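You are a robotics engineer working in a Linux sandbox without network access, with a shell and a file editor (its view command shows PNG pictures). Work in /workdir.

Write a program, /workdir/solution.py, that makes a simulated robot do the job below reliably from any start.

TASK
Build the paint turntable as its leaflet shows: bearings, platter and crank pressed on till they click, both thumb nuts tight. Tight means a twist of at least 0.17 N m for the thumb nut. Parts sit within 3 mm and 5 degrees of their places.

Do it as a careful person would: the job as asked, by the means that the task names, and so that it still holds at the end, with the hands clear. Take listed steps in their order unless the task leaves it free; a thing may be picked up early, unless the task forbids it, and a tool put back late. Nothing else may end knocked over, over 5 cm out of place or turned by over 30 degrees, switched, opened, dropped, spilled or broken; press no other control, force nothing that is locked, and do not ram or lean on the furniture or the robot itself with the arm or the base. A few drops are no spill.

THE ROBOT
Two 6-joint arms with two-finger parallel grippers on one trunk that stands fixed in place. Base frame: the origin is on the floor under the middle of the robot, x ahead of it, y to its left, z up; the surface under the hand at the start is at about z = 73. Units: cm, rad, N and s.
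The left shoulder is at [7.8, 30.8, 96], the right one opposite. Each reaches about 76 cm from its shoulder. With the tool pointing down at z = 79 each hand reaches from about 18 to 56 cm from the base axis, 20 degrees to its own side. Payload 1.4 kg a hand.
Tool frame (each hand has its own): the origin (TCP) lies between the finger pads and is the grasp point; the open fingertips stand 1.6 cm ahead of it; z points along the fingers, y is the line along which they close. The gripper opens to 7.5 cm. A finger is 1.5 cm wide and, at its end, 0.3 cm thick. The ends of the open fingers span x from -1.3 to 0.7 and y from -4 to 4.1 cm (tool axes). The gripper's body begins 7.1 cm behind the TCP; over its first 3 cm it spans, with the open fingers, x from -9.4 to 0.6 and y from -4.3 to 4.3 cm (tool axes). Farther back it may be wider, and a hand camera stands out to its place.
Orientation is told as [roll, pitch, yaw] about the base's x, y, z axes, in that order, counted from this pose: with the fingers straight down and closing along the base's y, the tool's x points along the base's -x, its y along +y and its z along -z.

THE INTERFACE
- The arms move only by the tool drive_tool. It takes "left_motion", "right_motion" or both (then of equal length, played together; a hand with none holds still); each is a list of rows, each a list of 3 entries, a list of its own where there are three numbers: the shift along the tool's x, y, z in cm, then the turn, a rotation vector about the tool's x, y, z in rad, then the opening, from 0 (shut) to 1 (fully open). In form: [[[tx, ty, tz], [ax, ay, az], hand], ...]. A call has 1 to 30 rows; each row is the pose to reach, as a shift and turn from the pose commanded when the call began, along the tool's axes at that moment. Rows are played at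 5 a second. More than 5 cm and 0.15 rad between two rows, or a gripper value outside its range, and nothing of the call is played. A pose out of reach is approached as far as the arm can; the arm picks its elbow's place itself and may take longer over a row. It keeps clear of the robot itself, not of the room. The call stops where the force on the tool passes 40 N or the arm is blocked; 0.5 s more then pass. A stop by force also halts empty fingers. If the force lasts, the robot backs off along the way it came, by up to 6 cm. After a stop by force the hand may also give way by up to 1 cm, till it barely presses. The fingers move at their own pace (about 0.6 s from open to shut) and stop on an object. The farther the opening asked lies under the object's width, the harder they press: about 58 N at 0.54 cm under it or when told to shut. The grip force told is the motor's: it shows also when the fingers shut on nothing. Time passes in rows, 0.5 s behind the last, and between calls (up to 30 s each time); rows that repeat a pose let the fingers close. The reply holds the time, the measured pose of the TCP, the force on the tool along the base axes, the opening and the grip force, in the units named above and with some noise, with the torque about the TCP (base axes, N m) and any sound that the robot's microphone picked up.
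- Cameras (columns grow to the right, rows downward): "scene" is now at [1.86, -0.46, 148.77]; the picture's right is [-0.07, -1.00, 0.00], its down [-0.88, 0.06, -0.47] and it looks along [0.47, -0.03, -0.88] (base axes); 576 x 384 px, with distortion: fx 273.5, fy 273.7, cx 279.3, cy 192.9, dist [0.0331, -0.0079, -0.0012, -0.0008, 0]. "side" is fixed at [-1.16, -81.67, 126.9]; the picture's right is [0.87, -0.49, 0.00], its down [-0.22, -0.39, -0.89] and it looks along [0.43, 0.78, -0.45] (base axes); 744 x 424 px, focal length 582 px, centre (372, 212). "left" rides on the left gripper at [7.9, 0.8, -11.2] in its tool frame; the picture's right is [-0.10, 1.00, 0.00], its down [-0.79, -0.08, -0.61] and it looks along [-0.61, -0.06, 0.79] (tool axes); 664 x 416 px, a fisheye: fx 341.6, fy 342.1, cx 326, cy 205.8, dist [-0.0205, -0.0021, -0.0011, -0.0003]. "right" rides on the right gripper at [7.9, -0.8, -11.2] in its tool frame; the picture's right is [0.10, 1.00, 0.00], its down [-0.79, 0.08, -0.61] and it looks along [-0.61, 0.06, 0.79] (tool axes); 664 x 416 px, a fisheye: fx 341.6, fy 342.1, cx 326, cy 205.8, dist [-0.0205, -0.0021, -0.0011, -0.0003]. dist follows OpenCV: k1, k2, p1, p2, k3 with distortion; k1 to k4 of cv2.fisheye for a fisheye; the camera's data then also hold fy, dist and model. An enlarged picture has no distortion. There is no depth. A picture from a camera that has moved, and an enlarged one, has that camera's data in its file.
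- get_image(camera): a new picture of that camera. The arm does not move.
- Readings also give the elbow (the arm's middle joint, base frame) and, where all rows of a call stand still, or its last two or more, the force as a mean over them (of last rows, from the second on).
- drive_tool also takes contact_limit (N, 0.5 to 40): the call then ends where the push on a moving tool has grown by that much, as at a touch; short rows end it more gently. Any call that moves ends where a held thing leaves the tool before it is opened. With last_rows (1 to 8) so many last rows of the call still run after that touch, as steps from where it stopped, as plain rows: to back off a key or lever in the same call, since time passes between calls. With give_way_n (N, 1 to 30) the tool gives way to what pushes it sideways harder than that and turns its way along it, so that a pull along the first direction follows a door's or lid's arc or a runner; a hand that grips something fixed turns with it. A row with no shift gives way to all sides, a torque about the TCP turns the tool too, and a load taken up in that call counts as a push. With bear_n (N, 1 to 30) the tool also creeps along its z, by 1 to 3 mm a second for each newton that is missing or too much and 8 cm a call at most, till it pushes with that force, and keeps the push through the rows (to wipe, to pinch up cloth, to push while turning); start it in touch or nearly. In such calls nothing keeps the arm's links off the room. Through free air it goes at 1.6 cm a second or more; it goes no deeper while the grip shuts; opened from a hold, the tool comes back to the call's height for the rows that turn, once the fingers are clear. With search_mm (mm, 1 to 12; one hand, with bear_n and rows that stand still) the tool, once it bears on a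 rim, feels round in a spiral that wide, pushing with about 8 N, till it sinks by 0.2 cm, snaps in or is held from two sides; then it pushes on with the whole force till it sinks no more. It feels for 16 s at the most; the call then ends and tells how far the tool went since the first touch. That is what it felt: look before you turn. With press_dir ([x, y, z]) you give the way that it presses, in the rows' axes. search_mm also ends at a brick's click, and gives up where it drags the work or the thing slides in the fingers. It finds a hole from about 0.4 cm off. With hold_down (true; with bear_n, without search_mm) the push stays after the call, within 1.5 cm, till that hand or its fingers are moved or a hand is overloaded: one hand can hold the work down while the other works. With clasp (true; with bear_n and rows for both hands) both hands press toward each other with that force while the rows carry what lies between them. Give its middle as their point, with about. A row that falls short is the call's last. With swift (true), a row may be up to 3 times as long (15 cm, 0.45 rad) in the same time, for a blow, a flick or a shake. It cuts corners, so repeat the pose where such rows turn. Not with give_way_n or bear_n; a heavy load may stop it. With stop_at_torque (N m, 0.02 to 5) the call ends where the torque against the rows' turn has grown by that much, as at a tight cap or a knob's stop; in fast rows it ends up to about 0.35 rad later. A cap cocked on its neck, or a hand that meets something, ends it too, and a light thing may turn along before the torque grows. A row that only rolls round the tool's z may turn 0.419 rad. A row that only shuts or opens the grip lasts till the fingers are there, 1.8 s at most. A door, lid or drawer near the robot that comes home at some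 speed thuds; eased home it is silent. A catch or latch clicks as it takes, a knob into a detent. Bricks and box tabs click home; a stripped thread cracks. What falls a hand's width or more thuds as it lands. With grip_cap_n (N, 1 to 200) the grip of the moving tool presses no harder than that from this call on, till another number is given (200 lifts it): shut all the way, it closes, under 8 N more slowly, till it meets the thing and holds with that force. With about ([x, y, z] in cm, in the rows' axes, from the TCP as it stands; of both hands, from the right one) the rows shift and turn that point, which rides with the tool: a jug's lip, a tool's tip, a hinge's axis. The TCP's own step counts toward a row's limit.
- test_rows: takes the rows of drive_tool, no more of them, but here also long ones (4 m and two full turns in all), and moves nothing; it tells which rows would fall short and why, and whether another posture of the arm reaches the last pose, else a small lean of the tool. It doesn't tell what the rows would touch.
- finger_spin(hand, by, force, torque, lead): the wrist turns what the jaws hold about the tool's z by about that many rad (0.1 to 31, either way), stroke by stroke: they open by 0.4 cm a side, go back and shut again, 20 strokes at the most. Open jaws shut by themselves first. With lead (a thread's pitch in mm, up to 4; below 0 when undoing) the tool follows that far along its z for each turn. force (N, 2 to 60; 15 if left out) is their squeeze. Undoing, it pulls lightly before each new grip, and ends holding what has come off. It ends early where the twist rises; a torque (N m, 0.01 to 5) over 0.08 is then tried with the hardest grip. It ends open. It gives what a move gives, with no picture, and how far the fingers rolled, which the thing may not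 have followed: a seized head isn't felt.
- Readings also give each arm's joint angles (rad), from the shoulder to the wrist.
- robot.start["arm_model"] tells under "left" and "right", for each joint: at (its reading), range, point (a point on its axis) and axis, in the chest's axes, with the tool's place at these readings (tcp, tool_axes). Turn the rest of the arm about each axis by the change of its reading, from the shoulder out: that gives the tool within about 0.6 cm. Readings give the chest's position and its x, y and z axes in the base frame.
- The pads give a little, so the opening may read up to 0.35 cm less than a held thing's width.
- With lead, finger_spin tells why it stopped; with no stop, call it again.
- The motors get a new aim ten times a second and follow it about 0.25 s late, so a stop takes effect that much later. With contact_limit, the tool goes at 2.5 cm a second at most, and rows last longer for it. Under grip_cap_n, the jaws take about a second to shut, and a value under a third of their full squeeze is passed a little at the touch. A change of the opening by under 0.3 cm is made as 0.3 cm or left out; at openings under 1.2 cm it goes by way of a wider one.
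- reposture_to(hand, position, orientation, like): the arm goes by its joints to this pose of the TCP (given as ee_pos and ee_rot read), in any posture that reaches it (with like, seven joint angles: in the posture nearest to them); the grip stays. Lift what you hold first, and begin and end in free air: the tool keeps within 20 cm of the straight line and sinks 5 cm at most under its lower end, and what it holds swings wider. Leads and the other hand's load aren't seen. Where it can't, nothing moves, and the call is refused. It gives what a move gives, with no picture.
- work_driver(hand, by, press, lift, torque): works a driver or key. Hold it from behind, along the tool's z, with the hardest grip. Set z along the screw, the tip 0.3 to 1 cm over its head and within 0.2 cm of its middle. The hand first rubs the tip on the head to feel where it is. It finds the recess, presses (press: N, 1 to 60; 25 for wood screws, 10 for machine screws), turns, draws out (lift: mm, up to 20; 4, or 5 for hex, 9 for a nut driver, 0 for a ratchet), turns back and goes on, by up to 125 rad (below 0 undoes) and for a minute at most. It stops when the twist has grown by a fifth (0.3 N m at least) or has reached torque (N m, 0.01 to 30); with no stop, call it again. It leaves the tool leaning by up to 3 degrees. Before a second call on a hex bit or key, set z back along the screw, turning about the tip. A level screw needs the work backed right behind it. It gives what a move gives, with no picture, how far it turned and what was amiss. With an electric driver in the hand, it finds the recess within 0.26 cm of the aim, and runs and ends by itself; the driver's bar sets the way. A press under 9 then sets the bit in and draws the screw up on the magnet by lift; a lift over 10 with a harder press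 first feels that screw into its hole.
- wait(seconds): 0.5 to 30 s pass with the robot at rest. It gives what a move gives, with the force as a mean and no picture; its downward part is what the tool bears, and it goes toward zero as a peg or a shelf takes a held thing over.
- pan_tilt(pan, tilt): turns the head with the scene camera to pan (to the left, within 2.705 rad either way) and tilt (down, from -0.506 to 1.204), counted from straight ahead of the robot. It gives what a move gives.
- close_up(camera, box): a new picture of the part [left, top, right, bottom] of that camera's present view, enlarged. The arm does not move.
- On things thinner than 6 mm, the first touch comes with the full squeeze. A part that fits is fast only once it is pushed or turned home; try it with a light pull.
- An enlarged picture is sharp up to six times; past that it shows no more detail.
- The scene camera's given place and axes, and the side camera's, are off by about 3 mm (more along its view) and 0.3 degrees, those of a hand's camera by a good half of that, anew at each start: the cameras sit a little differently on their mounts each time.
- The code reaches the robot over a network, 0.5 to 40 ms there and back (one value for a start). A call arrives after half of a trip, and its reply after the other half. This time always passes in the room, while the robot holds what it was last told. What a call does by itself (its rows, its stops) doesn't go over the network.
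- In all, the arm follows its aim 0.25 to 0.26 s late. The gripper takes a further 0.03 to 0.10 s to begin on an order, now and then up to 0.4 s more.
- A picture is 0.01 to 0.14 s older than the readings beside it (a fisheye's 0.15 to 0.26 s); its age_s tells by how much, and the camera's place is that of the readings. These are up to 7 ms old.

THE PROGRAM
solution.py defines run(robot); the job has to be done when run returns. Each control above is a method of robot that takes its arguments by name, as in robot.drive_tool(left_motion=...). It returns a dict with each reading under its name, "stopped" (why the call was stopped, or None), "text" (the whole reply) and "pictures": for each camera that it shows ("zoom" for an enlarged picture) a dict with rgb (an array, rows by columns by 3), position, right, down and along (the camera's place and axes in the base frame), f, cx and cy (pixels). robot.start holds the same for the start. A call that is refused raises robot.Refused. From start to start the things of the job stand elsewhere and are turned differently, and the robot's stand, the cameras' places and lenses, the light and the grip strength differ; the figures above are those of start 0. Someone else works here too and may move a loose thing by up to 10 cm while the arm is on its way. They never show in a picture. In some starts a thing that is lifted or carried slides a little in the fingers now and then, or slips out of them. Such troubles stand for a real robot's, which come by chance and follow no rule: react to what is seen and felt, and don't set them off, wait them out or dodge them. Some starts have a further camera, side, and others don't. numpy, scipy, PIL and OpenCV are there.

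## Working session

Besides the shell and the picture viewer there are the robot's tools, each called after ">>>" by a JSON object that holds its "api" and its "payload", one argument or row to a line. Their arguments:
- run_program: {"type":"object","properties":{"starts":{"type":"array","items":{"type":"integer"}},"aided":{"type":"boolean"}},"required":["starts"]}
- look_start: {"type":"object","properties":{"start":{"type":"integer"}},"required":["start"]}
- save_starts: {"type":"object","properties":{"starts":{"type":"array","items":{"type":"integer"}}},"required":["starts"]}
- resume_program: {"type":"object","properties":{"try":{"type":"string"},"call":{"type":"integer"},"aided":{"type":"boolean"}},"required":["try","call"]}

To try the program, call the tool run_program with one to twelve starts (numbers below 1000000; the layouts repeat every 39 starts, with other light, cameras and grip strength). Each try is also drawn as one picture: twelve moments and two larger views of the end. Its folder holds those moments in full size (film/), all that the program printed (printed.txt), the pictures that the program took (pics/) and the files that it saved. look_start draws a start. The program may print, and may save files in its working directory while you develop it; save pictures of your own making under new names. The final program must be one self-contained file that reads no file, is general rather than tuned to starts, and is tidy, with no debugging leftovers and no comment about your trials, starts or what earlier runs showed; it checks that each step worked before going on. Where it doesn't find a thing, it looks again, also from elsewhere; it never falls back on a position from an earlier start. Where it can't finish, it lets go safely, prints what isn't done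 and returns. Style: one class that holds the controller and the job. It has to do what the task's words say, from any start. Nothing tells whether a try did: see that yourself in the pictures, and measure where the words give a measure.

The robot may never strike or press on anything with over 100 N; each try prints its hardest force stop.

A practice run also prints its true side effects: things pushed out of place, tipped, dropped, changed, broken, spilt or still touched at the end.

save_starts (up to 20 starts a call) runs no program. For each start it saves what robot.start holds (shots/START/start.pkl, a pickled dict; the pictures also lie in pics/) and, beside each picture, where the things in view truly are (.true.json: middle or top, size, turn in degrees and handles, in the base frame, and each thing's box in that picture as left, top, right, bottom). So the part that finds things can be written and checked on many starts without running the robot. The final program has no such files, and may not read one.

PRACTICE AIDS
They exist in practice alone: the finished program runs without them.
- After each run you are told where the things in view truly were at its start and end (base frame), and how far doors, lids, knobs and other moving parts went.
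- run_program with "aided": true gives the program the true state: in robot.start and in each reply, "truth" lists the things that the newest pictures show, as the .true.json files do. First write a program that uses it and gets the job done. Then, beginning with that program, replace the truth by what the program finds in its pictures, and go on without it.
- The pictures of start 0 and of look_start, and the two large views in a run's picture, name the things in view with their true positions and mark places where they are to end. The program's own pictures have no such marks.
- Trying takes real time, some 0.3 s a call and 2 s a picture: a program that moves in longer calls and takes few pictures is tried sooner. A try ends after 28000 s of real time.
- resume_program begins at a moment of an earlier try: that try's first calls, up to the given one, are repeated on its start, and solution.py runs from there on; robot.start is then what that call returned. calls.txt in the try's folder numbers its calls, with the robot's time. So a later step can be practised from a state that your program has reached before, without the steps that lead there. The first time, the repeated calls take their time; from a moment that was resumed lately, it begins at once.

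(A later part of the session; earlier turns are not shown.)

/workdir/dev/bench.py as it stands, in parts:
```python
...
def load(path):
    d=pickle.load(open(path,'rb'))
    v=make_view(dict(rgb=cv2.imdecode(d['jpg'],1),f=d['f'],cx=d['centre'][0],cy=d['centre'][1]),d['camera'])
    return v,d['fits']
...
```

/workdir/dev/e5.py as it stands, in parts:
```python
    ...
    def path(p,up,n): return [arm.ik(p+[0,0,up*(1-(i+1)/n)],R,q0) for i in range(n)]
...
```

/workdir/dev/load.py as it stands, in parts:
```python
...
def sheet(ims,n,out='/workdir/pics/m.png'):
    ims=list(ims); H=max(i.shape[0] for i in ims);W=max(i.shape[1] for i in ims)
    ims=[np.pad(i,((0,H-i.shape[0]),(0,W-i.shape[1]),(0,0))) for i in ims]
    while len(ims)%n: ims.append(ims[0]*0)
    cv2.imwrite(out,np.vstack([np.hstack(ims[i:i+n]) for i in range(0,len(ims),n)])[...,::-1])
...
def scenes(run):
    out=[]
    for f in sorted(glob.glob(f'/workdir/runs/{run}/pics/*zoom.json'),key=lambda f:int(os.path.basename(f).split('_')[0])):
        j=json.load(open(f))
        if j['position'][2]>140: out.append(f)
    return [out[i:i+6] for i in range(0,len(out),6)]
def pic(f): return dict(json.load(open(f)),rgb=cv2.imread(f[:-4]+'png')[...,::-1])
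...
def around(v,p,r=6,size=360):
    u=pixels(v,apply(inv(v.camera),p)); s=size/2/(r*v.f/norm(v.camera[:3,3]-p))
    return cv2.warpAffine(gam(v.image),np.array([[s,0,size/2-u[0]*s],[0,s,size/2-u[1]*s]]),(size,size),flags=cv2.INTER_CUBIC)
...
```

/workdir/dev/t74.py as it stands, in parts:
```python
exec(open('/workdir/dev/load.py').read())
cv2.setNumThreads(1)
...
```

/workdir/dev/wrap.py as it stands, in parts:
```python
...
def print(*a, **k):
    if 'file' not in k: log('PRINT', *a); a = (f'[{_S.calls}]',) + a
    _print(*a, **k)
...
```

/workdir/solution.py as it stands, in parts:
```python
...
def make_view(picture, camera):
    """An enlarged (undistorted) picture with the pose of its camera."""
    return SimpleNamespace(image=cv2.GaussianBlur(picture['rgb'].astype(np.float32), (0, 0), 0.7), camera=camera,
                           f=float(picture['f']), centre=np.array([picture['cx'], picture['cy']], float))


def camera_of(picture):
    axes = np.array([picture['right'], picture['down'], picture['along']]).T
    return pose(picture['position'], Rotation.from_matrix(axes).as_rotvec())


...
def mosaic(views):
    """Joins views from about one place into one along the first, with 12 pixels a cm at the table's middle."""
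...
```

>>> {"api": "run_program", "payload": {
  "starts": [101,102,104,105,107,108,110,111,117,120,121,216]
}}

```text
start 101: the program ran to its end; ended at 1487 s after 997 calls; force stops 0; side effects: none; picture: runs/055_start101/film.png
truly, at the start (base frame, cm): turntable base middle [42.1, -3.2, 75.8], turned -98.0 degrees; blue gear middle [57.0, -4.0, 76.0], turned -90.0 degrees; yellow gear middle [60.7, 4.8, 74.6], turned 174.0 degrees; green gear middle [51.2, 9.8, 75.3], turned -90.0 degrees; spacer sleeve middle [47.9, 18.7, 74.0], turned -35.0 degrees; spacer sleeve middle [50.2, -0.9, 74.0], turned 48.0 degrees; clear cover middle [32.7, -4.1, 74.6], turned -91.0 degrees; ball bearing middle [40.0, 19.1, 73.4], turned 69.0 degrees; ball bearing middle [50.6, -9.7, 73.4], turned 47.0 degrees; ball bearing middle [30.0, 11.8, 73.4], turned 29.0 degrees; thumb nut middle [39.8, -18.9, 73.7], turned 134.0 degrees; thumb nut middle [38.9, -27.2, 73.7], turned 102.0 degrees; white platter middle [58.7, 16.6, 74.0], turned -114.0 degrees; red crank middle [61.1, -24.9, 73.9], turned -73.0 degrees; blue valve middle [33.2, -50.6, 76.2], turned -145.0 degrees; orange valve middle [33.1, -57.8, 76.2], turned -110.0 degrees
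truly, at the end (base frame, cm): turntable base middle [42.0, -3.0, 75.8], turned -98.0 degrees; blue gear middle [42.5, 1.2, 76.5], turned -136.0 degrees; yellow gear middle [41.9, -3.4, 75.8], turned 144.0 degrees; green gear middle [41.4, -6.8, 76.5], turned -73.0 degrees; spacer sleeve middle [43.3, 6.4, 75.6], turned -53.0 degrees; spacer sleeve middle [40.7, -12.4, 75.6], turned 50.0 degrees; clear cover middle [41.9, -3.0, 77.0], turned -98.0 degrees; ball bearing middle [42.5, 1.2, 74.5], turned 85.0 degrees; ball bearing middle [41.5, -6.8, 74.5], turned 29.0 degrees; ball bearing middle [41.9, -3.4, 74.5], turned -128.0 degrees; thumb nut middle [40.7, -12.4, 78.1], turned 108.0 degrees; thumb nut middle [43.2, 6.4, 78.1], turned -147.0 degrees; white platter middle [42.5, 1.2, 78.7], turned -131.0 degrees; red crank middle [42.3, -5.9, 79.1], turned 46.0 degrees; orange valve middle [33.1, -57.8, 76.2], turned -110.0 degrees; blue valve middle [33.2, -50.6, 76.2], turned -145.0 degrees
The turntable is built.

start 102: the program ran to its end; ended at 1375 s after 960 calls; force stops 0; side effects: none; picture: runs/055_start102/film.png
truly, at the start (base frame, cm): turntable base middle [48.5, -14.3, 75.8], turned -90.0 degrees; blue gear middle [62.0, -14.0, 76.0], turned -90.0 degrees; yellow gear middle [57.8, -23.2, 74.7], turned -66.0 degrees; green gear middle [65.4, -30.1, 75.3], turned 6.0 degrees; spacer sleeve middle [33.7, 6.5, 74.0], turned -148.0 degrees; spacer sleeve middle [67.6, -10.5, 74.0], turned 42.0 degrees; clear cover middle [37.0, -14.3, 74.6], turned -90.0 degrees; ball bearing middle [56.1, -8.0, 73.4], turned 14.0 degrees; ball bearing middle [68.0, -5.8, 73.4], turned -58.0 degrees; ball bearing middle [55.1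, -16.5, 73.4], turned -69.0 degrees; thumb nut middle [32.9, -33.1, 73.7], turned -86.0 degrees; thumb nut middle [42.1, -20.5, 73.7], turned 32.0 degrees; white platter middle [51.0, 5.0, 74.0], turned 70.0 degrees; red crank middle [47.3, -32.2, 73.9], turned -109.0 degrees; blue pipe middle [41.5, -43.5, 78.1], turned 90.0 degrees; white pipe middle [46.5, -43.5, 78.1], turned 90.0 degrees
truly, at the end (base frame, cm): turntable base middle [48.8, -14.3, 75.8], turned -90.0 degrees; blue gear middle [48.8, -10.0, 76.5], turned -102.0 degrees; yellow gear middle [48.8, -14.7, 75.8], turned -32.0 degrees; green gear middle [48.9, -18.2, 76.5], turned 50.0 degrees; spacer sleeve middle [48.9, -4.9, 75.6], turned -145.0 degrees; spacer sleeve middle [48.9, -23.7, 75.6], turned 21.0 degrees; clear cover middle [48.8, -14.3, 77.0], turned -90.0 degrees; ball bearing middle [48.8, -14.7, 74.5], turned -5.0 degrees; ball bearing middle [48.8, -18.1, 74.5], turned -99.0 degrees; ball bearing middle [48.8, -10.1, 74.5], turned -100.0 degrees; thumb nut middle [48.8, -4.9, 78.1], turned -2.0 degrees; thumb nut middle [48.8, -23.8, 78.1], turned 19.0 degrees; white platter middle [48.8, -10.0, 78.7], turned 73.0 degrees; red crank middle [50.1, -18.3, 79.1], turned -7.0 degrees; blue valve middle [38.2, -60.6, 76.2], turned -145.0 degrees; stop cap middle [39.5, -54.0, 74.5], turned 90.0 degrees
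Setback: the bearing is not where it was.
The turntable is built.

start 104: the program ran to its end; ended at 1489 s after 1008 calls; force stops 0; side effects: none; picture: runs/055_start104/film.png
truly, at the start (base frame, cm): turntable base middle [37.0, -0.3, 75.8], turned 89.0 degrees; blue gear middle [40.6, -20.2, 75.3], turned 177.0 degrees; yellow gear middle [50.1, 16.8, 74.7], turned -168.0 degrees; green gear middle [38.2, -27.0, 75.3], turned -79.0 degrees; spacer sleeve middle [20.5, 21.7, 74.0], turned -171.0 degrees; spacer sleeve middle [35.0, 20.8, 74.0], turned 83.0 degrees; clear cover middle [27.0, -4.3, 74.6], turned -90.0 degrees; ball bearing middle [37.4, 15.9, 73.4], turned 156.0 degrees; ball bearing middle [44.3, 3.0, 73.4], turned 13.0 degrees; ball bearing middle [49.2, 9.0, 73.4], turned -126.0 degrees; thumb nut middle [20.8, -15.7, 73.7], turned -67.0 degrees; thumb nut middle [33.0, -18.0, 73.7], turned -67.0 degrees; white platter middle [27.3, 12.2, 74.0], turned 22.0 degrees; red crank middle [53.9, -23.3, 73.9], turned -176.0 degrees; white pipe middle [36.5, -33.5, 78.1], turned 90.0 degrees; blue pipe middle [31.5, -33.5, 78.1], turned 90.0 degrees
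truly, at the end (base frame, cm): turntable base middle [37.1, -0.3, 75.8], turned 90.0 degrees; blue gear middle [37.1, -4.5, 76.5], turned 157.0 degrees; yellow gear middle [37.1, 0.1, 75.8], turned 121.0 degrees; green gear middle [37.1, 3.5, 76.5], turned -99.0 degrees; spacer sleeve middle [37.1, 9.2, 75.6], turned 153.0 degrees; spacer sleeve middle [37.1, -9.7, 75.6], turned -88.0 degrees; clear cover middle [37.1, -0.2, 77.0], turned 90.0 degrees; ball bearing middle [37.1, -4.5, 74.5], turned -172.0 degrees; ball bearing middle [37.1, 0.1, 74.5], turned -16.0 degrees; ball bearing middle [37.1, 3.6, 74.5], turned -157.0 degrees; thumb nut middle [37.1, 9.2, 78.1], turned 139.0 degrees; thumb nut middle [37.1, -9.7, 78.1], turned -99.0 degrees; white platter middle [37.1, -4.5, 78.7], turned -144.0 degrees; red crank middle [38.1, 2.8, 79.1], turned -39.0 degrees; orange valve middle [28.0, -57.8, 76.2], turned -110.0 degrees; blue valve middle [28.2, -50.6, 76.2], turned -145.0 degrees
Setback: the sleeve does not sit at its place.
The turntable is built.

start 105: the program ran to its end; ended at 1404 s after 961 calls; force stops 0; side effects: none; picture: runs/055_start105/film.png
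truly, at the start (base frame, cm): turntable base middle [38.6, -8.2, 75.8], turned -89.0 degrees; blue gear middle [55.3, -24.2, 75.3], turned -44.0 degrees; yellow gear middle [47.8, 2.9, 74.7], turned -80.0 degrees; green gear middle [45.9, -15.3, 75.3], turned 97.0 degrees; spacer sleeve middle [34.9, 15.8, 74.0], turned -36.0 degrees; spacer sleeve middle [43.3, -27.0, 74.0], turned -139.0 degrees; clear cover middle [27.0, -9.3, 74.6], turned -90.0 degrees; ball bearing middle [40.4, 8.7, 73.4], turned 23.0 degrees; ball bearing middle [28.9, 5.4, 73.4], turned 105.0 degrees; ball bearing middle [58.0, -16.7, 73.4], turned 108.0 degrees; thumb nut middle [31.3, -32.2, 73.7], turned -41.0 degrees; thumb nut middle [31.7, -8.5, 73.7], turned 159.0 degrees; white platter middle [53.7, 12.0, 74.0], turned -148.0 degrees; red crank middle [49.1, -32.6, 73.9], turned 148.0 degrees; blue pipe middle [31.5, -38.5, 78.1], turned 90.0 degrees; white pipe middle [36.5, -38.5, 78.1], turned 90.0 degrees
truly, at the end (base frame, cm): turntable base middle [38.0, -8.3, 75.8], turned -91.0 degrees; blue gear middle [38.1, -4.0, 76.5], turned 51.0 degrees; yellow gear middle [38.0, -8.7, 75.8], turned -90.0 degrees; green gear middle [37.9, -12.1, 76.5], turned -157.0 degrees; spacer sleeve middle [37.8, -17.8, 75.6], turned 152.0 degrees; spacer sleeve middle [38.2, 1.1, 75.6], turned -63.0 degrees; clear cover middle [38.0, -8.3, 77.0], turned -91.0 degrees; ball bearing middle [38.0, -8.7, 74.5], turned -7.0 degrees; ball bearing middle [38.1, -4.1, 74.5], turned 4.0 degrees; ball bearing middle [38.0, -12.1, 74.5], turned 118.0 degrees; thumb nut middle [38.2, 1.1, 78.1], turned -106.0 degrees; thumb nut middle [37.9, -17.8, 78.1], turned 143.0 degrees; white platter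 middle [38.1, -4.0, 78.7], turned 172.0 degrees; red crank middle [38.2, -10.8, 79.1], turned 78.0 degrees; blue valve middle [28.2, -55.6, 76.2], turned -145.0 degrees; orange valve middle [28.0, -62.8, 76.2], turned -110.0 degrees
Setback: the sleeve does not sit at its place.
The turntable is built.

start 107: the program ran to its end; ended at 1355 s after 929 calls; force stops 0; side effects: none; picture: runs/055_start107/film.png
truly, at the start (base frame, cm): turntable base middle [35.2, -16.2, 75.8], turned -89.0 degrees; blue gear middle [52.0, -19.0, 76.0], turned -90.0 degrees; yellow gear middle [57.6, 1.7, 74.7], turned 160.0 degrees; green gear middle [41.7, -32.2, 75.3], turned -169.0 degrees; spacer sleeve middle [45.9, -23.0, 74.0], turned 164.0 degrees; spacer sleeve middle [27.5, -1.4, 74.0], turned 69.0 degrees; clear cover middle [27.0, -19.3, 74.6], turned -90.0 degrees; ball bearing middle [22.2, -30.1, 73.4], turned -4.0 degrees; ball bearing middle [42.9, -9.7, 73.4], turned -66.0 degrees; ball bearing middle [35.8, 0.9, 73.4], turned -8.0 degrees; thumb nut middle [31.5, -38.6, 73.7], turned 9.0 degrees; thumb nut middle [56.8, -34.9, 73.7], turned 66.0 degrees; white platter middle [48.4, -0.8, 74.0], turned -174.0 degrees; red crank middle [48.5, -44.6, 73.9], turned 25.0 degrees; blue pipe middle [31.5, -48.5, 78.1], turned 90.0 degrees; white pipe middle [36.5, -48.5, 78.1], turned 90.0 degrees
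truly, at the end (base frame, cm): turntable base middle [34.9, -16.3, 75.8], turned -92.0 degrees; blue gear middle [35.1, -12.0, 76.5], turned -6.0 degrees; yellow gear middle [34.9, -16.6, 75.8], turned 144.0 degrees; green gear middle [34.7, -20.1, 76.5], turned -160.0 degrees; spacer sleeve middle [34.6, -25.7, 75.6], turned 147.0 degrees; spacer sleeve middle [35.3, -6.8, 75.6], turned 59.0 degrees; clear cover middle [34.9, -16.2, 77.0], turned -92.0 degrees; ball bearing middle [34.7, -20.1, 74.5], turned 45.0 degrees; ball bearing middle [35.0, -12.0, 74.5], turned -136.0 degrees; ball bearing middle [34.9, -16.6, 74.5], turned -30.0 degrees; thumb nut middle [35.2, -6.8, 78.1], turned -50.0 degrees; thumb nut middle [34.5, -25.7, 78.1], turned -50.0 degrees; white platter middle [35.1, -12.0, 78.7], turned 113.0 degrees; red crank middle [35.6, -20.9, 79.1], turned -43.0 degrees; blue valve middle [28.2, -65.6, 76.2], turned -145.0 degrees; stop cap middle [29.5, -59.0, 74.5], turned 90.0 degrees
The turntable is built.

start 108: the program ran to its end; ended at 1610 s after 1065 calls; force stops 0; side effects: none; picture: runs/055_start108/film.png
truly, at the start (base frame, cm): turntable base middle [43.1, -7.9, 75.8], turned -95.0 degrees; blue gear middle [44.6, 13.6, 75.3], turned -163.0 degrees; yellow gear middle [52.6, -8.1, 74.6], turned -174.0 degrees; green gear middle [50.8, -26.5, 75.3], turned 145.0 degrees; spacer sleeve middle [27.2, -9.9, 74.0], turned 113.0 degrees; spacer sleeve middle [33.7, 11.7, 74.0], turned -161.0 degrees; clear cover middle [32.0, -4.3, 74.6], turned -90.0 degrees; ball bearing middle [50.8, 2.5, 73.4], turned 78.0 degrees; ball bearing middle [27.5, 5.8, 73.4], turned 7.0 degrees; ball bearing middle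 [35.3, 18.5, 73.4], turned 153.0 degrees; thumb nut middle [44.3, -27.5, 73.7], turned 143.0 degrees; thumb nut middle [52.7, -19.8, 73.7], turned -49.0 degrees; white platter middle [55.9, 13.0, 74.0], turned 40.0 degrees; red crank middle [60.6, -19.3, 73.9], turned 123.0 degrees; blue pipe middle [36.5, -33.5, 78.1], turned 90.0 degrees; white pipe middle [41.5, -33.5, 78.1], turned 90.0 degrees
truly, at the end (base frame, cm): turntable base middle [43.1, -7.9, 75.8], turned -95.0 degrees; blue gear middle [43.5, -3.7, 76.5], turned 24.0 degrees; yellow gear middle [43.1, -8.3, 75.8], turned 121.0 degrees; green gear middle [42.8, -11.7, 76.5], turned -28.0 degrees; spacer sleeve middle [42.3, -17.3, 75.6], turned -28.0 degrees; spacer sleeve middle [43.9, 1.5, 75.6], turned -112.0 degrees; clear cover middle [43.1, -7.9, 77.0], turned -95.0 degrees; ball bearing middle [42.8, -11.7, 74.5], turned 93.0 degrees; ball bearing middle [43.5, -3.7, 74.5], turned -124.0 degrees; ball bearing middle [43.1, -8.3, 74.5], turned -20.0 degrees; thumb nut middle [43.9, 1.5, 78.1], turned -140.0 degrees; thumb nut middle [42.4, -17.3, 78.1], turned 17.0 degrees; white platter middle [43.5, -3.7, 78.7], turned 19.0 degrees; red crank middle [42.7, -10.3, 79.1], turned 92.0 degrees; orange valve middle [33.0, -57.8, 76.2], turned -110.0 degrees; blue valve middle [33.2, -50.6, 76.2], turned -145.0 degrees
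The turntable is built.

start 110: the program ran to its end; ended at 1603 s after 1118 calls; force stops 0; side effects: none; picture: runs/055_start110/film.png
truly, at the start (base frame, cm): turntable base middle [42.6, -17.9, 75.8], turned -92.0 degrees; blue gear middle [50.6, -10.0, 75.3], turned -89.0 degrees; yellow gear middle [58.3, -0.6, 74.7], turned 90.0 degrees; green gear middle [51.9, -35.0, 75.3], turned 65.0 degrees; spacer sleeve middle [59.3, 5.7, 74.0], turned -70.0 degrees; spacer sleeve middle [61.6, -13.3, 74.0], turned 9.0 degrees; clear cover middle [32.0, -14.3, 74.6], turned -90.0 degrees; ball bearing middle [35.2, 9.7, 73.4], turned 12.0 degrees; ball bearing middle [49.0, 0.0, 73.4], turned -132.0 degrees; ball bearing middle [40.3, 6.2, 73.4], turned 75.0 degrees; thumb nut middle [63.6, -19.8, 73.7], turned -31.0 degrees; thumb nut middle [50.9, -18.9, 73.7], turned 12.0 degrees; white platter middle [48.0, 7.6, 74.0], turned -162.0 degrees; red crank middle [35.2, -33.6, 73.9], turned 126.0 degrees; blue pipe middle [36.5, -43.5, 78.1], turned 90.0 degrees; white pipe middle [41.5, -43.5, 78.1], turned 90.0 degrees
truly, at the end (base frame, cm): turntable base middle [43.0, -18.0, 75.8], turned -91.0 degrees; blue gear middle [43.1, -13.8, 76.5], turned 148.0 degrees; yellow gear middle [43.0, -18.4, 75.8], turned 56.0 degrees; green gear middle [43.0, -21.8, 76.5], turned 101.0 degrees; spacer sleeve middle [43.1, -8.5, 75.6], turned -52.0 degrees; spacer sleeve middle [43.0, -27.4, 75.6], turned 9.0 degrees; clear cover middle [43.0, -18.1, 77.0], turned -91.0 degrees; ball bearing middle [43.0, -13.7, 74.5], turned -136.0 degrees; ball bearing middle [43.0, -21.8, 74.5], turned -134.0 degrees; ball bearing middle [43.0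, -18.4, 74.5], turned 131.0 degrees; thumb nut middle [42.9, -27.4, 78.1], turned -69.0 degrees; thumb nut middle [43.1, -8.5, 78.1], turned -110.0 degrees; white platter middle [43.1, -13.8, 78.7], turned 149.0 degrees; red crank middle [42.7, -20.6, 79.1], turned 101.0 degrees; blue valve middle [33.2, -60.6, 76.2], turned -145.0 degrees; orange valve middle [33.0, -67.8, 76.2], turned -110.0 degrees
Setback: the thumb nut does not go on.
The turntable is built.

start 111: the program ran to its end; ended at 1408 s after 994 calls; force stops 0; side effects: none; picture: runs/055_start111/film.png
truly, at the start (base frame, cm): turntable base middle [39.5, -22.7, 75.8], turned -96.0 degrees; blue gear middle [52.0, -19.0, 76.0], turned -90.0 degrees; yellow gear middle [47.7, -11.8, 74.6], turned 47.0 degrees; green gear middle [46.4, -2.8, 75.3], turned 178.0 degrees; spacer sleeve middle [35.8, -6.9, 74.0], turned -106.0 degrees; spacer sleeve middle [39.5, 3.5, 74.0], turned -30.0 degrees; clear cover middle [27.0, -19.3, 74.6], turned -90.0 degrees; ball bearing middle [21.3, -22.4, 73.4], turned 116.0 degrees; ball bearing middle [46.6, -19.2, 73.4], turned -3.0 degrees; ball bearing middle [24.6, 2.1, 73.4], turned 78.0 degrees; thumb nut middle [42.7, -38.4, 73.7], turned -52.0 degrees; thumb nut middle [30.5, -44.4, 73.7], turned 72.0 degrees; white platter middle [54.8, -1.3, 74.0], turned -24.0 degrees; red crank middle [27.7, -34.4, 73.9], turned -108.0 degrees; blue pipe middle [31.5, -48.5, 78.1], turned 90.0 degrees; white pipe middle [36.5, -48.5, 78.1], turned 90.0 degrees
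truly, at the end (base frame, cm): turntable base middle [39.6, -22.7, 75.8], turned -96.0 degrees; blue gear middle [40.1, -18.5, 76.5], turned -10.0 degrees; yellow gear middle [39.5, -23.0, 75.8], turned 53.0 degrees; green gear middle [39.2, -26.4, 76.5], turned -142.0 degrees; spacer sleeve middle [40.6, -13.3, 75.6], turned -106.0 degrees; spacer sleeve middle [38.5, -32.1, 75.6], turned 14.0 degrees; clear cover middle [39.6, -22.7, 77.0], turned -97.0 degrees; ball bearing middle [39.1, -26.5, 74.5], turned 142.0 degrees; ball bearing middle [39.5, -23.1, 74.5], turned -8.0 degrees; ball bearing middle [40.1, -18.4, 74.5], turned 30.0 degrees; thumb nut middle [40.6, -13.3, 78.1], turned -115.0 degrees; thumb nut middle [38.5, -32.1, 78.1], turned 8.0 degrees; white platter middle [40.1, -18.5, 78.7], turned -10.0 degrees; red crank middle [39.0, -25.1, 79.1], turned 98.0 degrees; blue valve middle [28.2, -65.6, 76.2], turned -145.0 degrees; stop cap middle [29.5, -59.0, 74.5], turned 90.0 degrees
Setback: the bearing is not where it was.
The turntable is built.

start 117: the program ran to its end; ended at 1675 s after 1164 calls; force stops 0; side effects: none; picture: runs/055_start117/film.png
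truly, at the start (base frame, cm): turntable base middle [36.1, -17.4, 75.8], turned -84.0 degrees; blue gear middle [52.0, -14.0, 76.0], turned -90.0 degrees; yellow gear middle [56.5, -7.1, 74.6], turned -90.0 degrees; green gear middle [34.0, 0.7, 75.6], turned -62.0 degrees; spacer sleeve middle [48.1, 0.5, 74.0], turned 150.0 degrees; spacer sleeve middle [22.4, -0.8, 74.0], turned -1.0 degrees; clear cover middle [27.0, -14.3, 74.6], turned -90.0 degrees; ball bearing middle [43.8, -16.2, 73.4], turned 126.0 degrees; ball bearing middle [55.0, 1.2, 73.4], turned -111.0 degrees; ball bearing middle [34.6, 0.5, 73.4], turned -21.0 degrees; thumb nut middle [44.1, -36.2, 73.7], turned -132.0 degrees; thumb nut middle [54.0, -27.1, 73.7], turned 63.0 degrees; white platter middle [44.6, 8.0, 74.0], turned -165.0 degrees; red crank middle [40.9, 0.3, 73.9], turned 71.0 degrees; blue pipe middle [31.5, -43.5, 78.1], turned 90.0 degrees; white pipe middle [36.5, -43.5, 78.1], turned 90.0 degrees
truly, at the end (base frame, cm): turntable base middle [36.0, -17.4, 75.8], turned -85.0 degrees; blue gear middle [35.7, -13.2, 76.5], turned -1.0 degrees; yellow gear middle [36.0, -17.8, 75.8], turned -25.0 degrees; green gear middle [36.3, -21.3, 76.5], turned 147.0 degrees; spacer sleeve middle [36.7, -26.9, 75.6], turned 124.0 degrees; spacer sleeve middle [35.3, -8.0, 75.6], turned -60.0 degrees; clear cover middle [36.0, -17.5, 77.0], turned -86.0 degrees; ball bearing middle [35.6, -13.2, 74.5], turned 60.0 degrees; ball bearing middle [36.0, -17.8, 74.5], turned -136.0 degrees; ball bearing middle [36.3, -21.2, 74.5], turned -117.0 degrees; thumb nut middle [35.2, -8.0, 78.1], turned 153.0 degrees; thumb nut middle [36.7, -26.8, 78.1], turned -27.0 degrees; white platter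 middle [35.7, -13.2, 78.7], turned 180.0 degrees; red crank middle [36.4, -20.0, 79.1], turned 85.0 degrees; blue valve middle [28.2, -60.6, 76.2], turned -145.0 degrees; stop cap middle [29.5, -54.0, 74.5], turned 90.0 degrees
Setback: the cover does not go on.
The turntable is built.

start 120: the program ran to its end; ended at 1617 s after 1144 calls; force stops 0; side effects: none; picture: runs/055_start120/film.png
truly, at the start (base frame, cm): turntable base middle [46.4, -12.9, 75.8], turned -88.0 degrees; blue gear middle [58.2, -7.2, 75.5], turned -128.0 degrees; yellow gear middle [29.2, -22.1, 74.7], turned -61.0 degrees; green gear middle [57.2, 1.9, 75.3], turned -126.0 degrees; spacer sleeve middle [68.3, 11.4, 74.0], turned -156.0 degrees; spacer sleeve middle [59.7, 9.2, 74.0], turned -19.0 degrees; clear cover middle [37.0, -14.3, 74.6], turned -90.0 degrees; ball bearing middle [65.0, 2.5, 73.4], turned -13.0 degrees; ball bearing middle [56.4, -7.1, 73.4], turned -139.0 degrees; ball bearing middle [33.0, -0.5, 73.4], turned 152.0 degrees; thumb nut middle [47.5, -34.8, 73.7], turned -41.0 degrees; thumb nut middle [56.0, -15.4, 73.7], turned 114.0 degrees; white platter middle [42.3, 5.8, 74.0], turned -116.0 degrees; red crank middle [57.2, -28.9, 73.9], turned -57.0 degrees; blue pipe middle [41.5, -43.5, 78.1], turned 90.0 degrees; white pipe middle [46.5, -43.5, 78.1], turned 90.0 degrees
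truly, at the end (base frame, cm): turntable base middle [46.1, -12.9, 75.8], turned -88.0 degrees; blue gear middle [46.0, -8.7, 76.5], turned 126.0 degrees; yellow gear middle [46.1, -13.3, 75.8], turned -105.0 degrees; green gear middle [46.2, -16.8, 76.5], turned -159.0 degrees; spacer sleeve middle [46.3, -22.3, 75.6], turned 180.0 degrees; spacer sleeve middle [45.8, -3.4, 75.6], turned -7.0 degrees; clear cover middle [46.1, -13.0, 77.0], turned -89.0 degrees; ball bearing middle [46.1, -13.3, 74.5], turned -11.0 degrees; ball bearing middle [46.2, -16.7, 74.5], turned -146.0 degrees; ball bearing middle [46.0, -8.6, 74.5], turned 63.0 degrees; thumb nut middle [45.8, -3.4, 78.1], turned 26.0 degrees; thumb nut middle [46.4, -22.3, 78.1], turned -17.0 degrees; white platter middle [46.0, -8.7, 78.7], turned -177.0 degrees; red crank middle [47.2, -17.6, 79.1], turned -40.0 degrees; blue valve middle [38.2, -60.6, 76.2], turned -145.0 degrees; stop cap middle [39.5, -54.0, 74.5], turned 90.0 degrees
Setback: the green gear is not where it was.
Setback: the thumb nut does not sit at its place.
The turntable is built.

start 121: the program ran to its end; ended at 1706 s after 1158 calls; force stops 0; side effects: none; picture: runs/055_start121/film.png
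truly, at the start (base frame, cm): turntable base middle [50.6, -8.6, 75.8], turned -87.0 degrees; blue gear middle [58.4, -6.6, 75.3], turned 89.0 degrees; yellow gear middle [40.4, 6.1, 74.7], turned 84.0 degrees; green gear middle [45.0, 12.2, 76.1], turned -119.0 degrees; spacer sleeve middle [42.5, -3.7, 74.0], turned 60.0 degrees; spacer sleeve middle [31.7, -0.4, 74.0], turned 174.0 degrees; clear cover middle [37.1, -8.9, 74.6], turned -88.0 degrees; ball bearing middle [60.8, 5.9, 73.4], turned -120.0 degrees; ball bearing middle [33.6, 9.9, 73.4], turned 33.0 degrees; ball bearing middle [45.9, 12.6, 73.4], turned 96.0 degrees; thumb nut middle [57.6, -23.5, 73.7], turned -95.0 degrees; thumb nut middle [45.0, -30.7, 73.7], turned 68.0 degrees; white platter middle [58.5, 12.3, 74.0], turned 175.0 degrees; red crank middle [36.8, -27.3, 73.9], turned 158.0 degrees; blue pipe middle [41.5, -38.5, 78.1], turned 90.0 degrees; white pipe middle [46.5, -38.5, 78.1], turned 90.0 degrees
truly, at the end (base frame, cm): turntable base middle [50.6, -8.5, 75.8], turned -89.0 degrees; blue gear middle [50.5, -4.3, 76.5], turned 52.0 degrees; yellow gear middle [50.6, -8.9, 75.8], turned -8.0 degrees; green gear middle [50.6, -12.4, 76.5], turned -92.0 degrees; spacer sleeve middle [50.5, 0.9, 75.6], turned 104.0 degrees; spacer sleeve middle [50.7, -17.9, 75.6], turned 155.0 degrees; clear cover middle [50.5, -8.6, 77.0], turned -89.0 degrees; ball bearing middle [50.6, -8.9, 74.5], turned -120.0 degrees; ball bearing middle [50.5, -4.3, 74.5], turned -63.0 degrees; ball bearing middle [50.6, -12.4, 74.5], turned 86.0 degrees; thumb nut middle [50.7, -18.0, 78.1], turned -123.0 degrees; thumb nut middle [50.4, 0.9, 78.1], turned 120.0 degrees; white platter middle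 [50.5, -4.3, 78.7], turned -123.0 degrees; red crank middle [49.4, -11.6, 79.1], turned 146.0 degrees; blue valve middle [38.2, -55.6, 76.2], turned -145.0 degrees; orange valve middle [38.0, -62.8, 76.2], turned -110.0 degrees
The turntable is built.

start 216: the program ran to its end; ended at 1586 s after 1071 calls; force stops 0; side effects: none; picture: runs/055_start216/film.png
truly, at the start (base frame, cm): turntable base middle [46.6, -5.8, 75.8], turned -107.0 degrees; blue gear middle [62.1, -35.5, 75.3], turned 152.0 degrees; yellow gear middle [51.6, -31.6, 74.7], turned -174.0 degrees; green gear middle [34.1, 5.1, 74.3], turned 48.0 degrees; spacer sleeve middle [36.9, -18.7, 74.0], turned -80.0 degrees; spacer sleeve middle [42.8, -28.7, 74.0], turned -48.0 degrees; clear cover middle [32.0, -9.3, 74.6], turned -90.0 degrees; ball bearing middle [37.4, -1.1, 73.4], turned -146.0 degrees; ball bearing middle [26.6, 7.1, 73.4], turned 79.0 degrees; ball bearing middle [57.8, 6.0, 73.4], turned -113.0 degrees; thumb nut middle [49.6, -22.1, 73.7], turned 50.0 degrees; thumb nut middle [29.5, -25.8, 73.7], turned 25.0 degrees; white platter middle [57.7, 15.2, 74.0], turned 104.0 degrees; red crank middle [36.9, -31.5, 73.9], turned -155.0 degrees; blue valve middle [33.2, -55.6, 76.2], turned -145.0 degrees; stop cap middle [34.5, -49.0, 74.5], turned 90.0 degrees
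truly, at the end (base frame, cm): turntable base middle [46.4, -5.7, 75.8], turned -107.0 degrees; blue gear middle [47.6, -1.6, 76.5], turned 150.0 degrees; yellow gear middle [46.3, -6.1, 75.8], turned -142.0 degrees; green gear middle [45.3, -9.3, 76.5], turned 108.0 degrees; spacer sleeve middle [43.7, -14.8, 75.6], turned -88.0 degrees; spacer sleeve middle [49.1, 3.3, 75.6], turned 32.0 degrees; clear cover middle [46.4, -5.6, 77.0], turned -107.0 degrees; ball bearing middle [46.3, -6.1, 74.5], turned -15.0 degrees; ball bearing middle [47.7, -1.6, 74.5], turned 114.0 degrees; ball bearing middle [45.3, -9.4, 74.5], turned -152.0 degrees; thumb nut middle [49.1, 3.4, 78.1], turned -137.0 degrees; thumb nut middle [43.7, -14.7, 78.1], turned -10.0 degrees; white platter middle [47.6, -1.6, 78.7], turned 90.0 degrees; red crank middle [44.9, -8.0, 79.1], turned 108.0 degrees; blue valve middle [33.2, -55.6, 76.2], turned -145.0 degrees; orange valve middle [33.0, -62.8, 76.2], turned -110.0 degrees
Setback: the bearing is not where it was.
Setback: the left arm stopped: out of reach.
The turntable is built.
```

```bash
cd /workdir; cmp solution.py runs/055_start101/solution.py && echo same; for d in runs/055_start*; do echo "$d snaps $(grep -c -i snap $d/calls.txt) $(grep -o -i 'thud\|crack\|pop\b\|left the tool' $d/calls.txt | sort | uniq -c | tr '\n' ' ') | $(tr '\n' ' ' < $d/printed.txt)"; done; head -c 700 runs/055_start104/calls.txt; ls runs/055_start104/film
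```

```text
same
runs/055_start101 snaps 0  | The turntable is built. 
runs/055_start102 snaps 0  | Setback: the bearing is not where it was. The turntable is built. 
runs/055_start104 snaps 0  | Setback: the sleeve does not sit at its place. The turntable is built. 
runs/055_start105 snaps 0  | Setback: the sleeve does not sit at its place. The turntable is built. 
runs/055_start107 snaps 0  | The turntable is built. 
runs/055_start108 snaps 0  | The turntable is built. 
runs/055_start110 snaps 0  | Setback: the thumb nut does not go on. The turntable is built. 
runs/055_start111 snaps 0  | Setback: the bearing is not where it was. The turntable is built. 
runs/055_start117 snaps 0  | Setback: the cover does not go on. The turntable is built. 
runs/055_start120 snaps 0  | Setback: the green gear is not where it was. Setback: the thumb nut does not sit at its place. The turntable is built. 
runs/055_start121 snaps 0  | The turntable is built. 
runs/055_start216 snaps 0  | Setback: the bearing is not where it was. Setback: the left arm stopped: out of reach. The turntable is built. 
1 3.6 s drive_tool
2 7.5 s drive_tool
3 8.5 s pan_tilt
4 8.6 s close_up
5 8.6 s close_up
6 8.6 s close_up
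7 8.6 s close_up
8 8.6 s close_up
9 8.6 s close_up
10 21.0 s drive_tool
11 22.0 s wait
12 22.0 s close_up
13 23.0 s wait
14 23.0 s close_up
15 25.9 s drive_tool
16 26.9 s wait
17 26.9 s close_up
18 29.7 s drive_tool
19 30.7 s wait
20 30.8 s close_up
21 33.5 s drive_tool
22 34.5 s wait
23 34.5 s close_up
24 39.7 s drive_tool
25 44.9 s drive_tool
26 45.9 s wait
27 45.9 s close_up
28 46.9 s wait
29 46.9 s close_up
30 50.1 s drive_tool
31 51.1 s wait
32 51.1 s close_up
33 53.9 s drive_tool
34 54.9 s wait
35 54.9 s close_up
36 57.7 s drive_tool
37 58.7 s wait
38 59.7 s wait
39 59.7 s close_up00_0s.png
01_58s.png
02_95s.png
03_151s.png
04_233s.png
05_357s.png
06_495s.png
07_692s.png
08_863s.png
09_1065s.png
10_1250s.png
11_1489s.png
```

View /workdir/runs/055_start120/film.png

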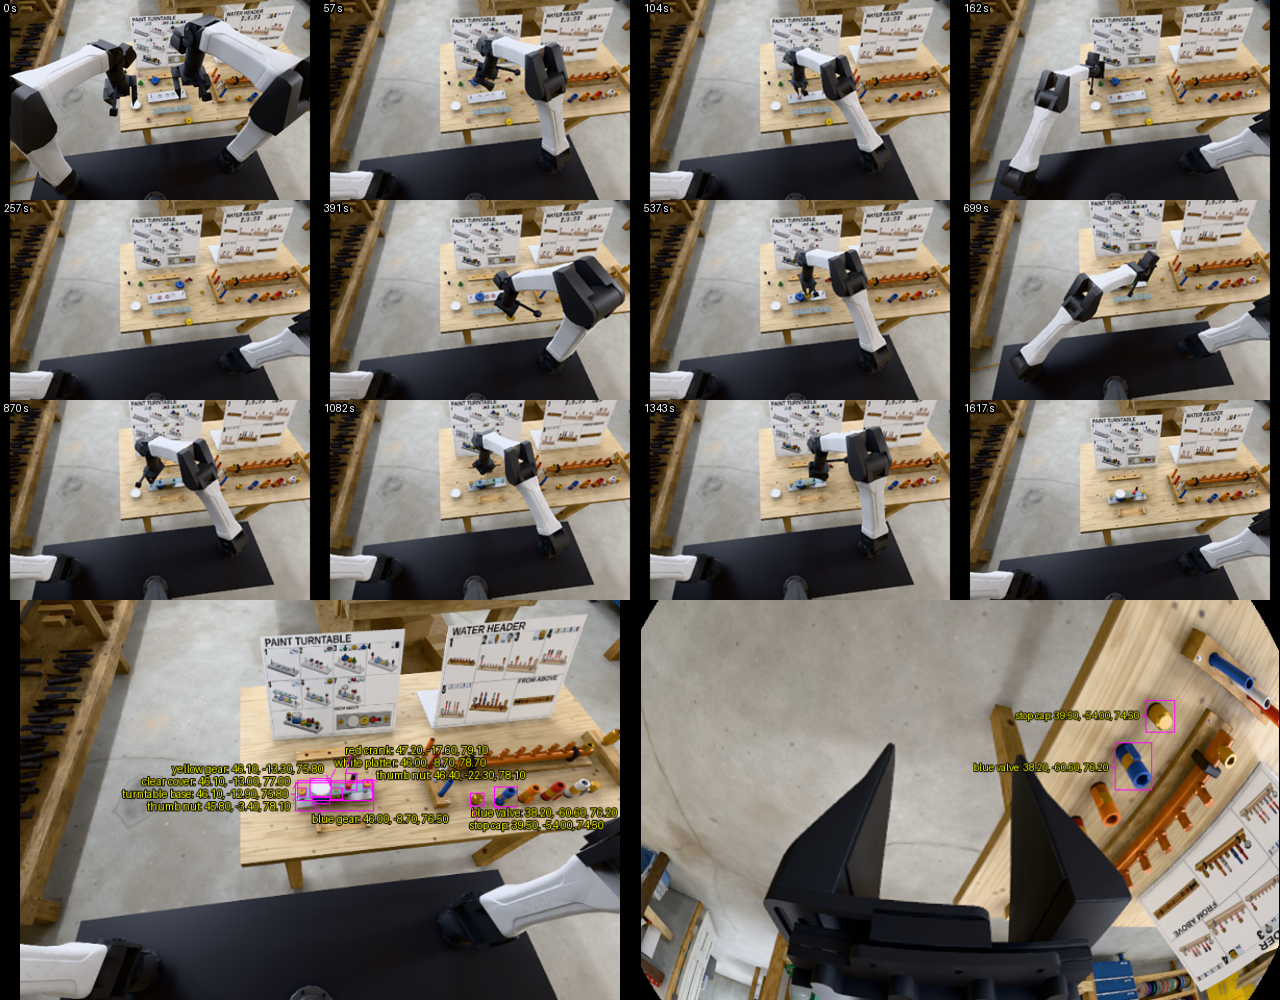

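```bash
cd /workdir && cat > dev/t75.py <<'EOF'
exec(open('/workdir/dev/load.py').read())
ims=[]
for s in (104,105,110,117,120):
    run=f'055_start{s}'; fs=sorted(glob.glob(f'/workdir/runs/{run}/pics/*zoom.json'),key=lambda f:int(os.path.basename(f).split('_')[0]))
    J=[json.load(open(f)) for f in fs]; head=[j['position'][2]>140 for j in J]
    starts=[i for i in range(1,len(fs)) if head[i] and not head[i-1]]
    retry=[i for i in starts if abs(J[i+1]['along'][2]-J[1]['along'][2])>.02]
    print(s,[os.path.basename(fs[i]) for i in retry])
    i=retry[-1]; row=[]
    for k in range(i-4,i):
        im=cv2.resize(pic(fs[k])['rgb'],(240,240),interpolation=cv2.INTER_AREA).copy(); cv2.putText(im,f'{s}:{os.path.basename(fs[k])[:4]}',(3,14),0,.5,(255,0,255),1); row.append(im)
    v=mosaic([make_view(p,camera_of(p)) for p in map(pic,fs[i:i+6])])
    c={104:(37,0),105:(38,-8),110:(43,-18),117:(36,-17),120:(46,-13)}[s]
    row.append(around(v,np.array([*c,74]),17,240)); ims+=row
sheet(ims,5)
EOF
python dev/t75.py; grep -n -i "trial\|start [0-9]\|debug\|TODO\|run 0\|open(" solution.py | head; wc -l solution.py
```

```text
104 ['505_zoom.json']
105 ['486_zoom.json']
110 ['826_zoom.json']
117 ['670_zoom.json']
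120 ['514_zoom.json', '924_zoom.json']
2074 solution.py
```

View /workdir/pics/m.png

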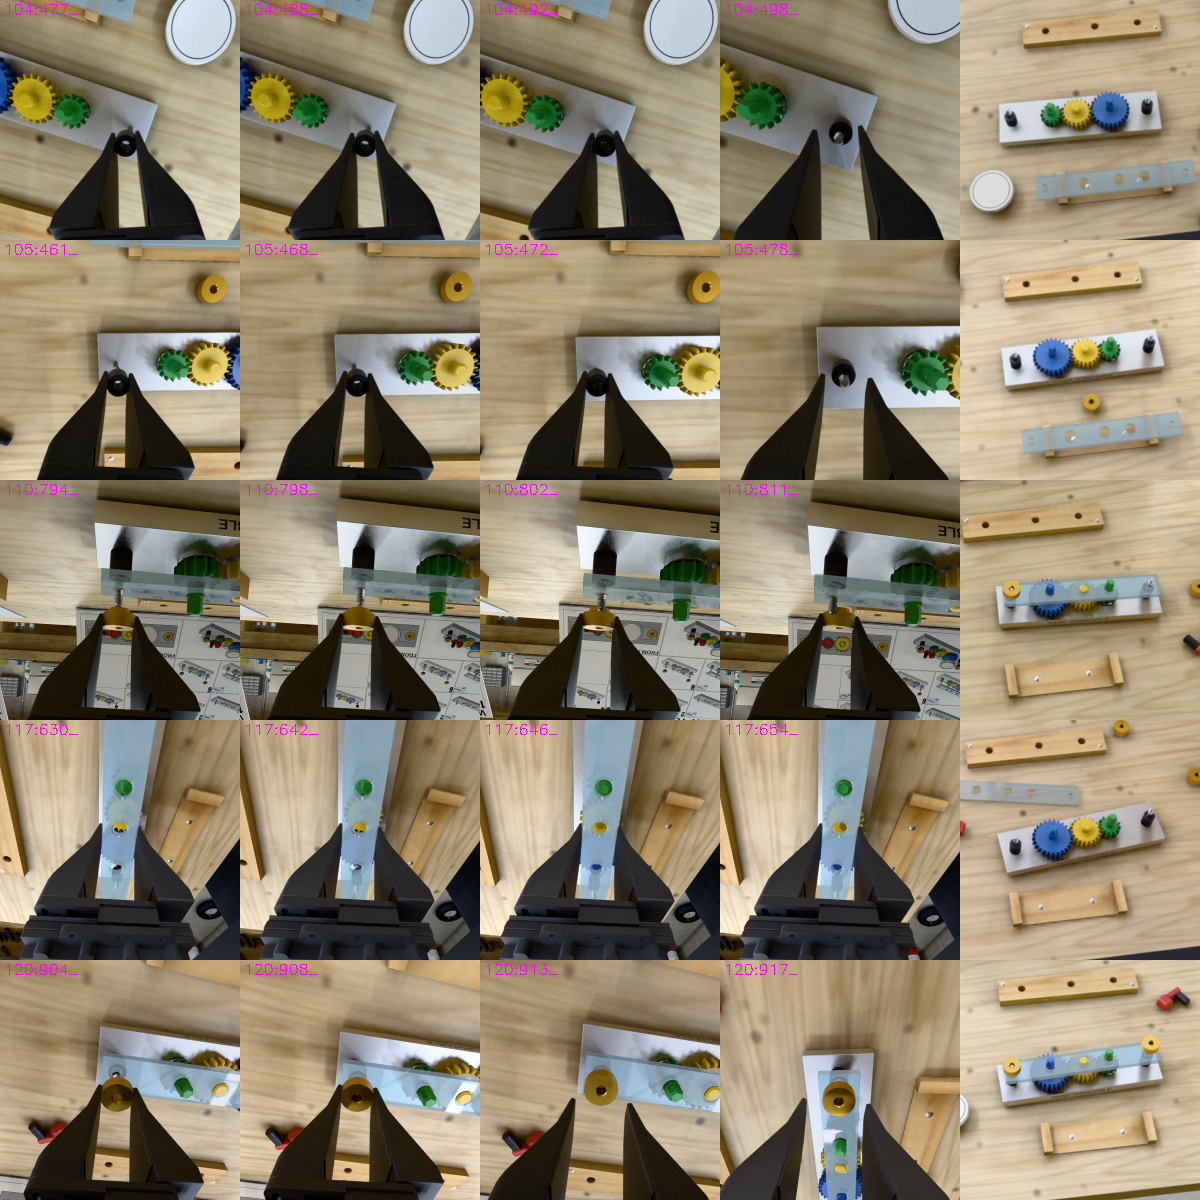

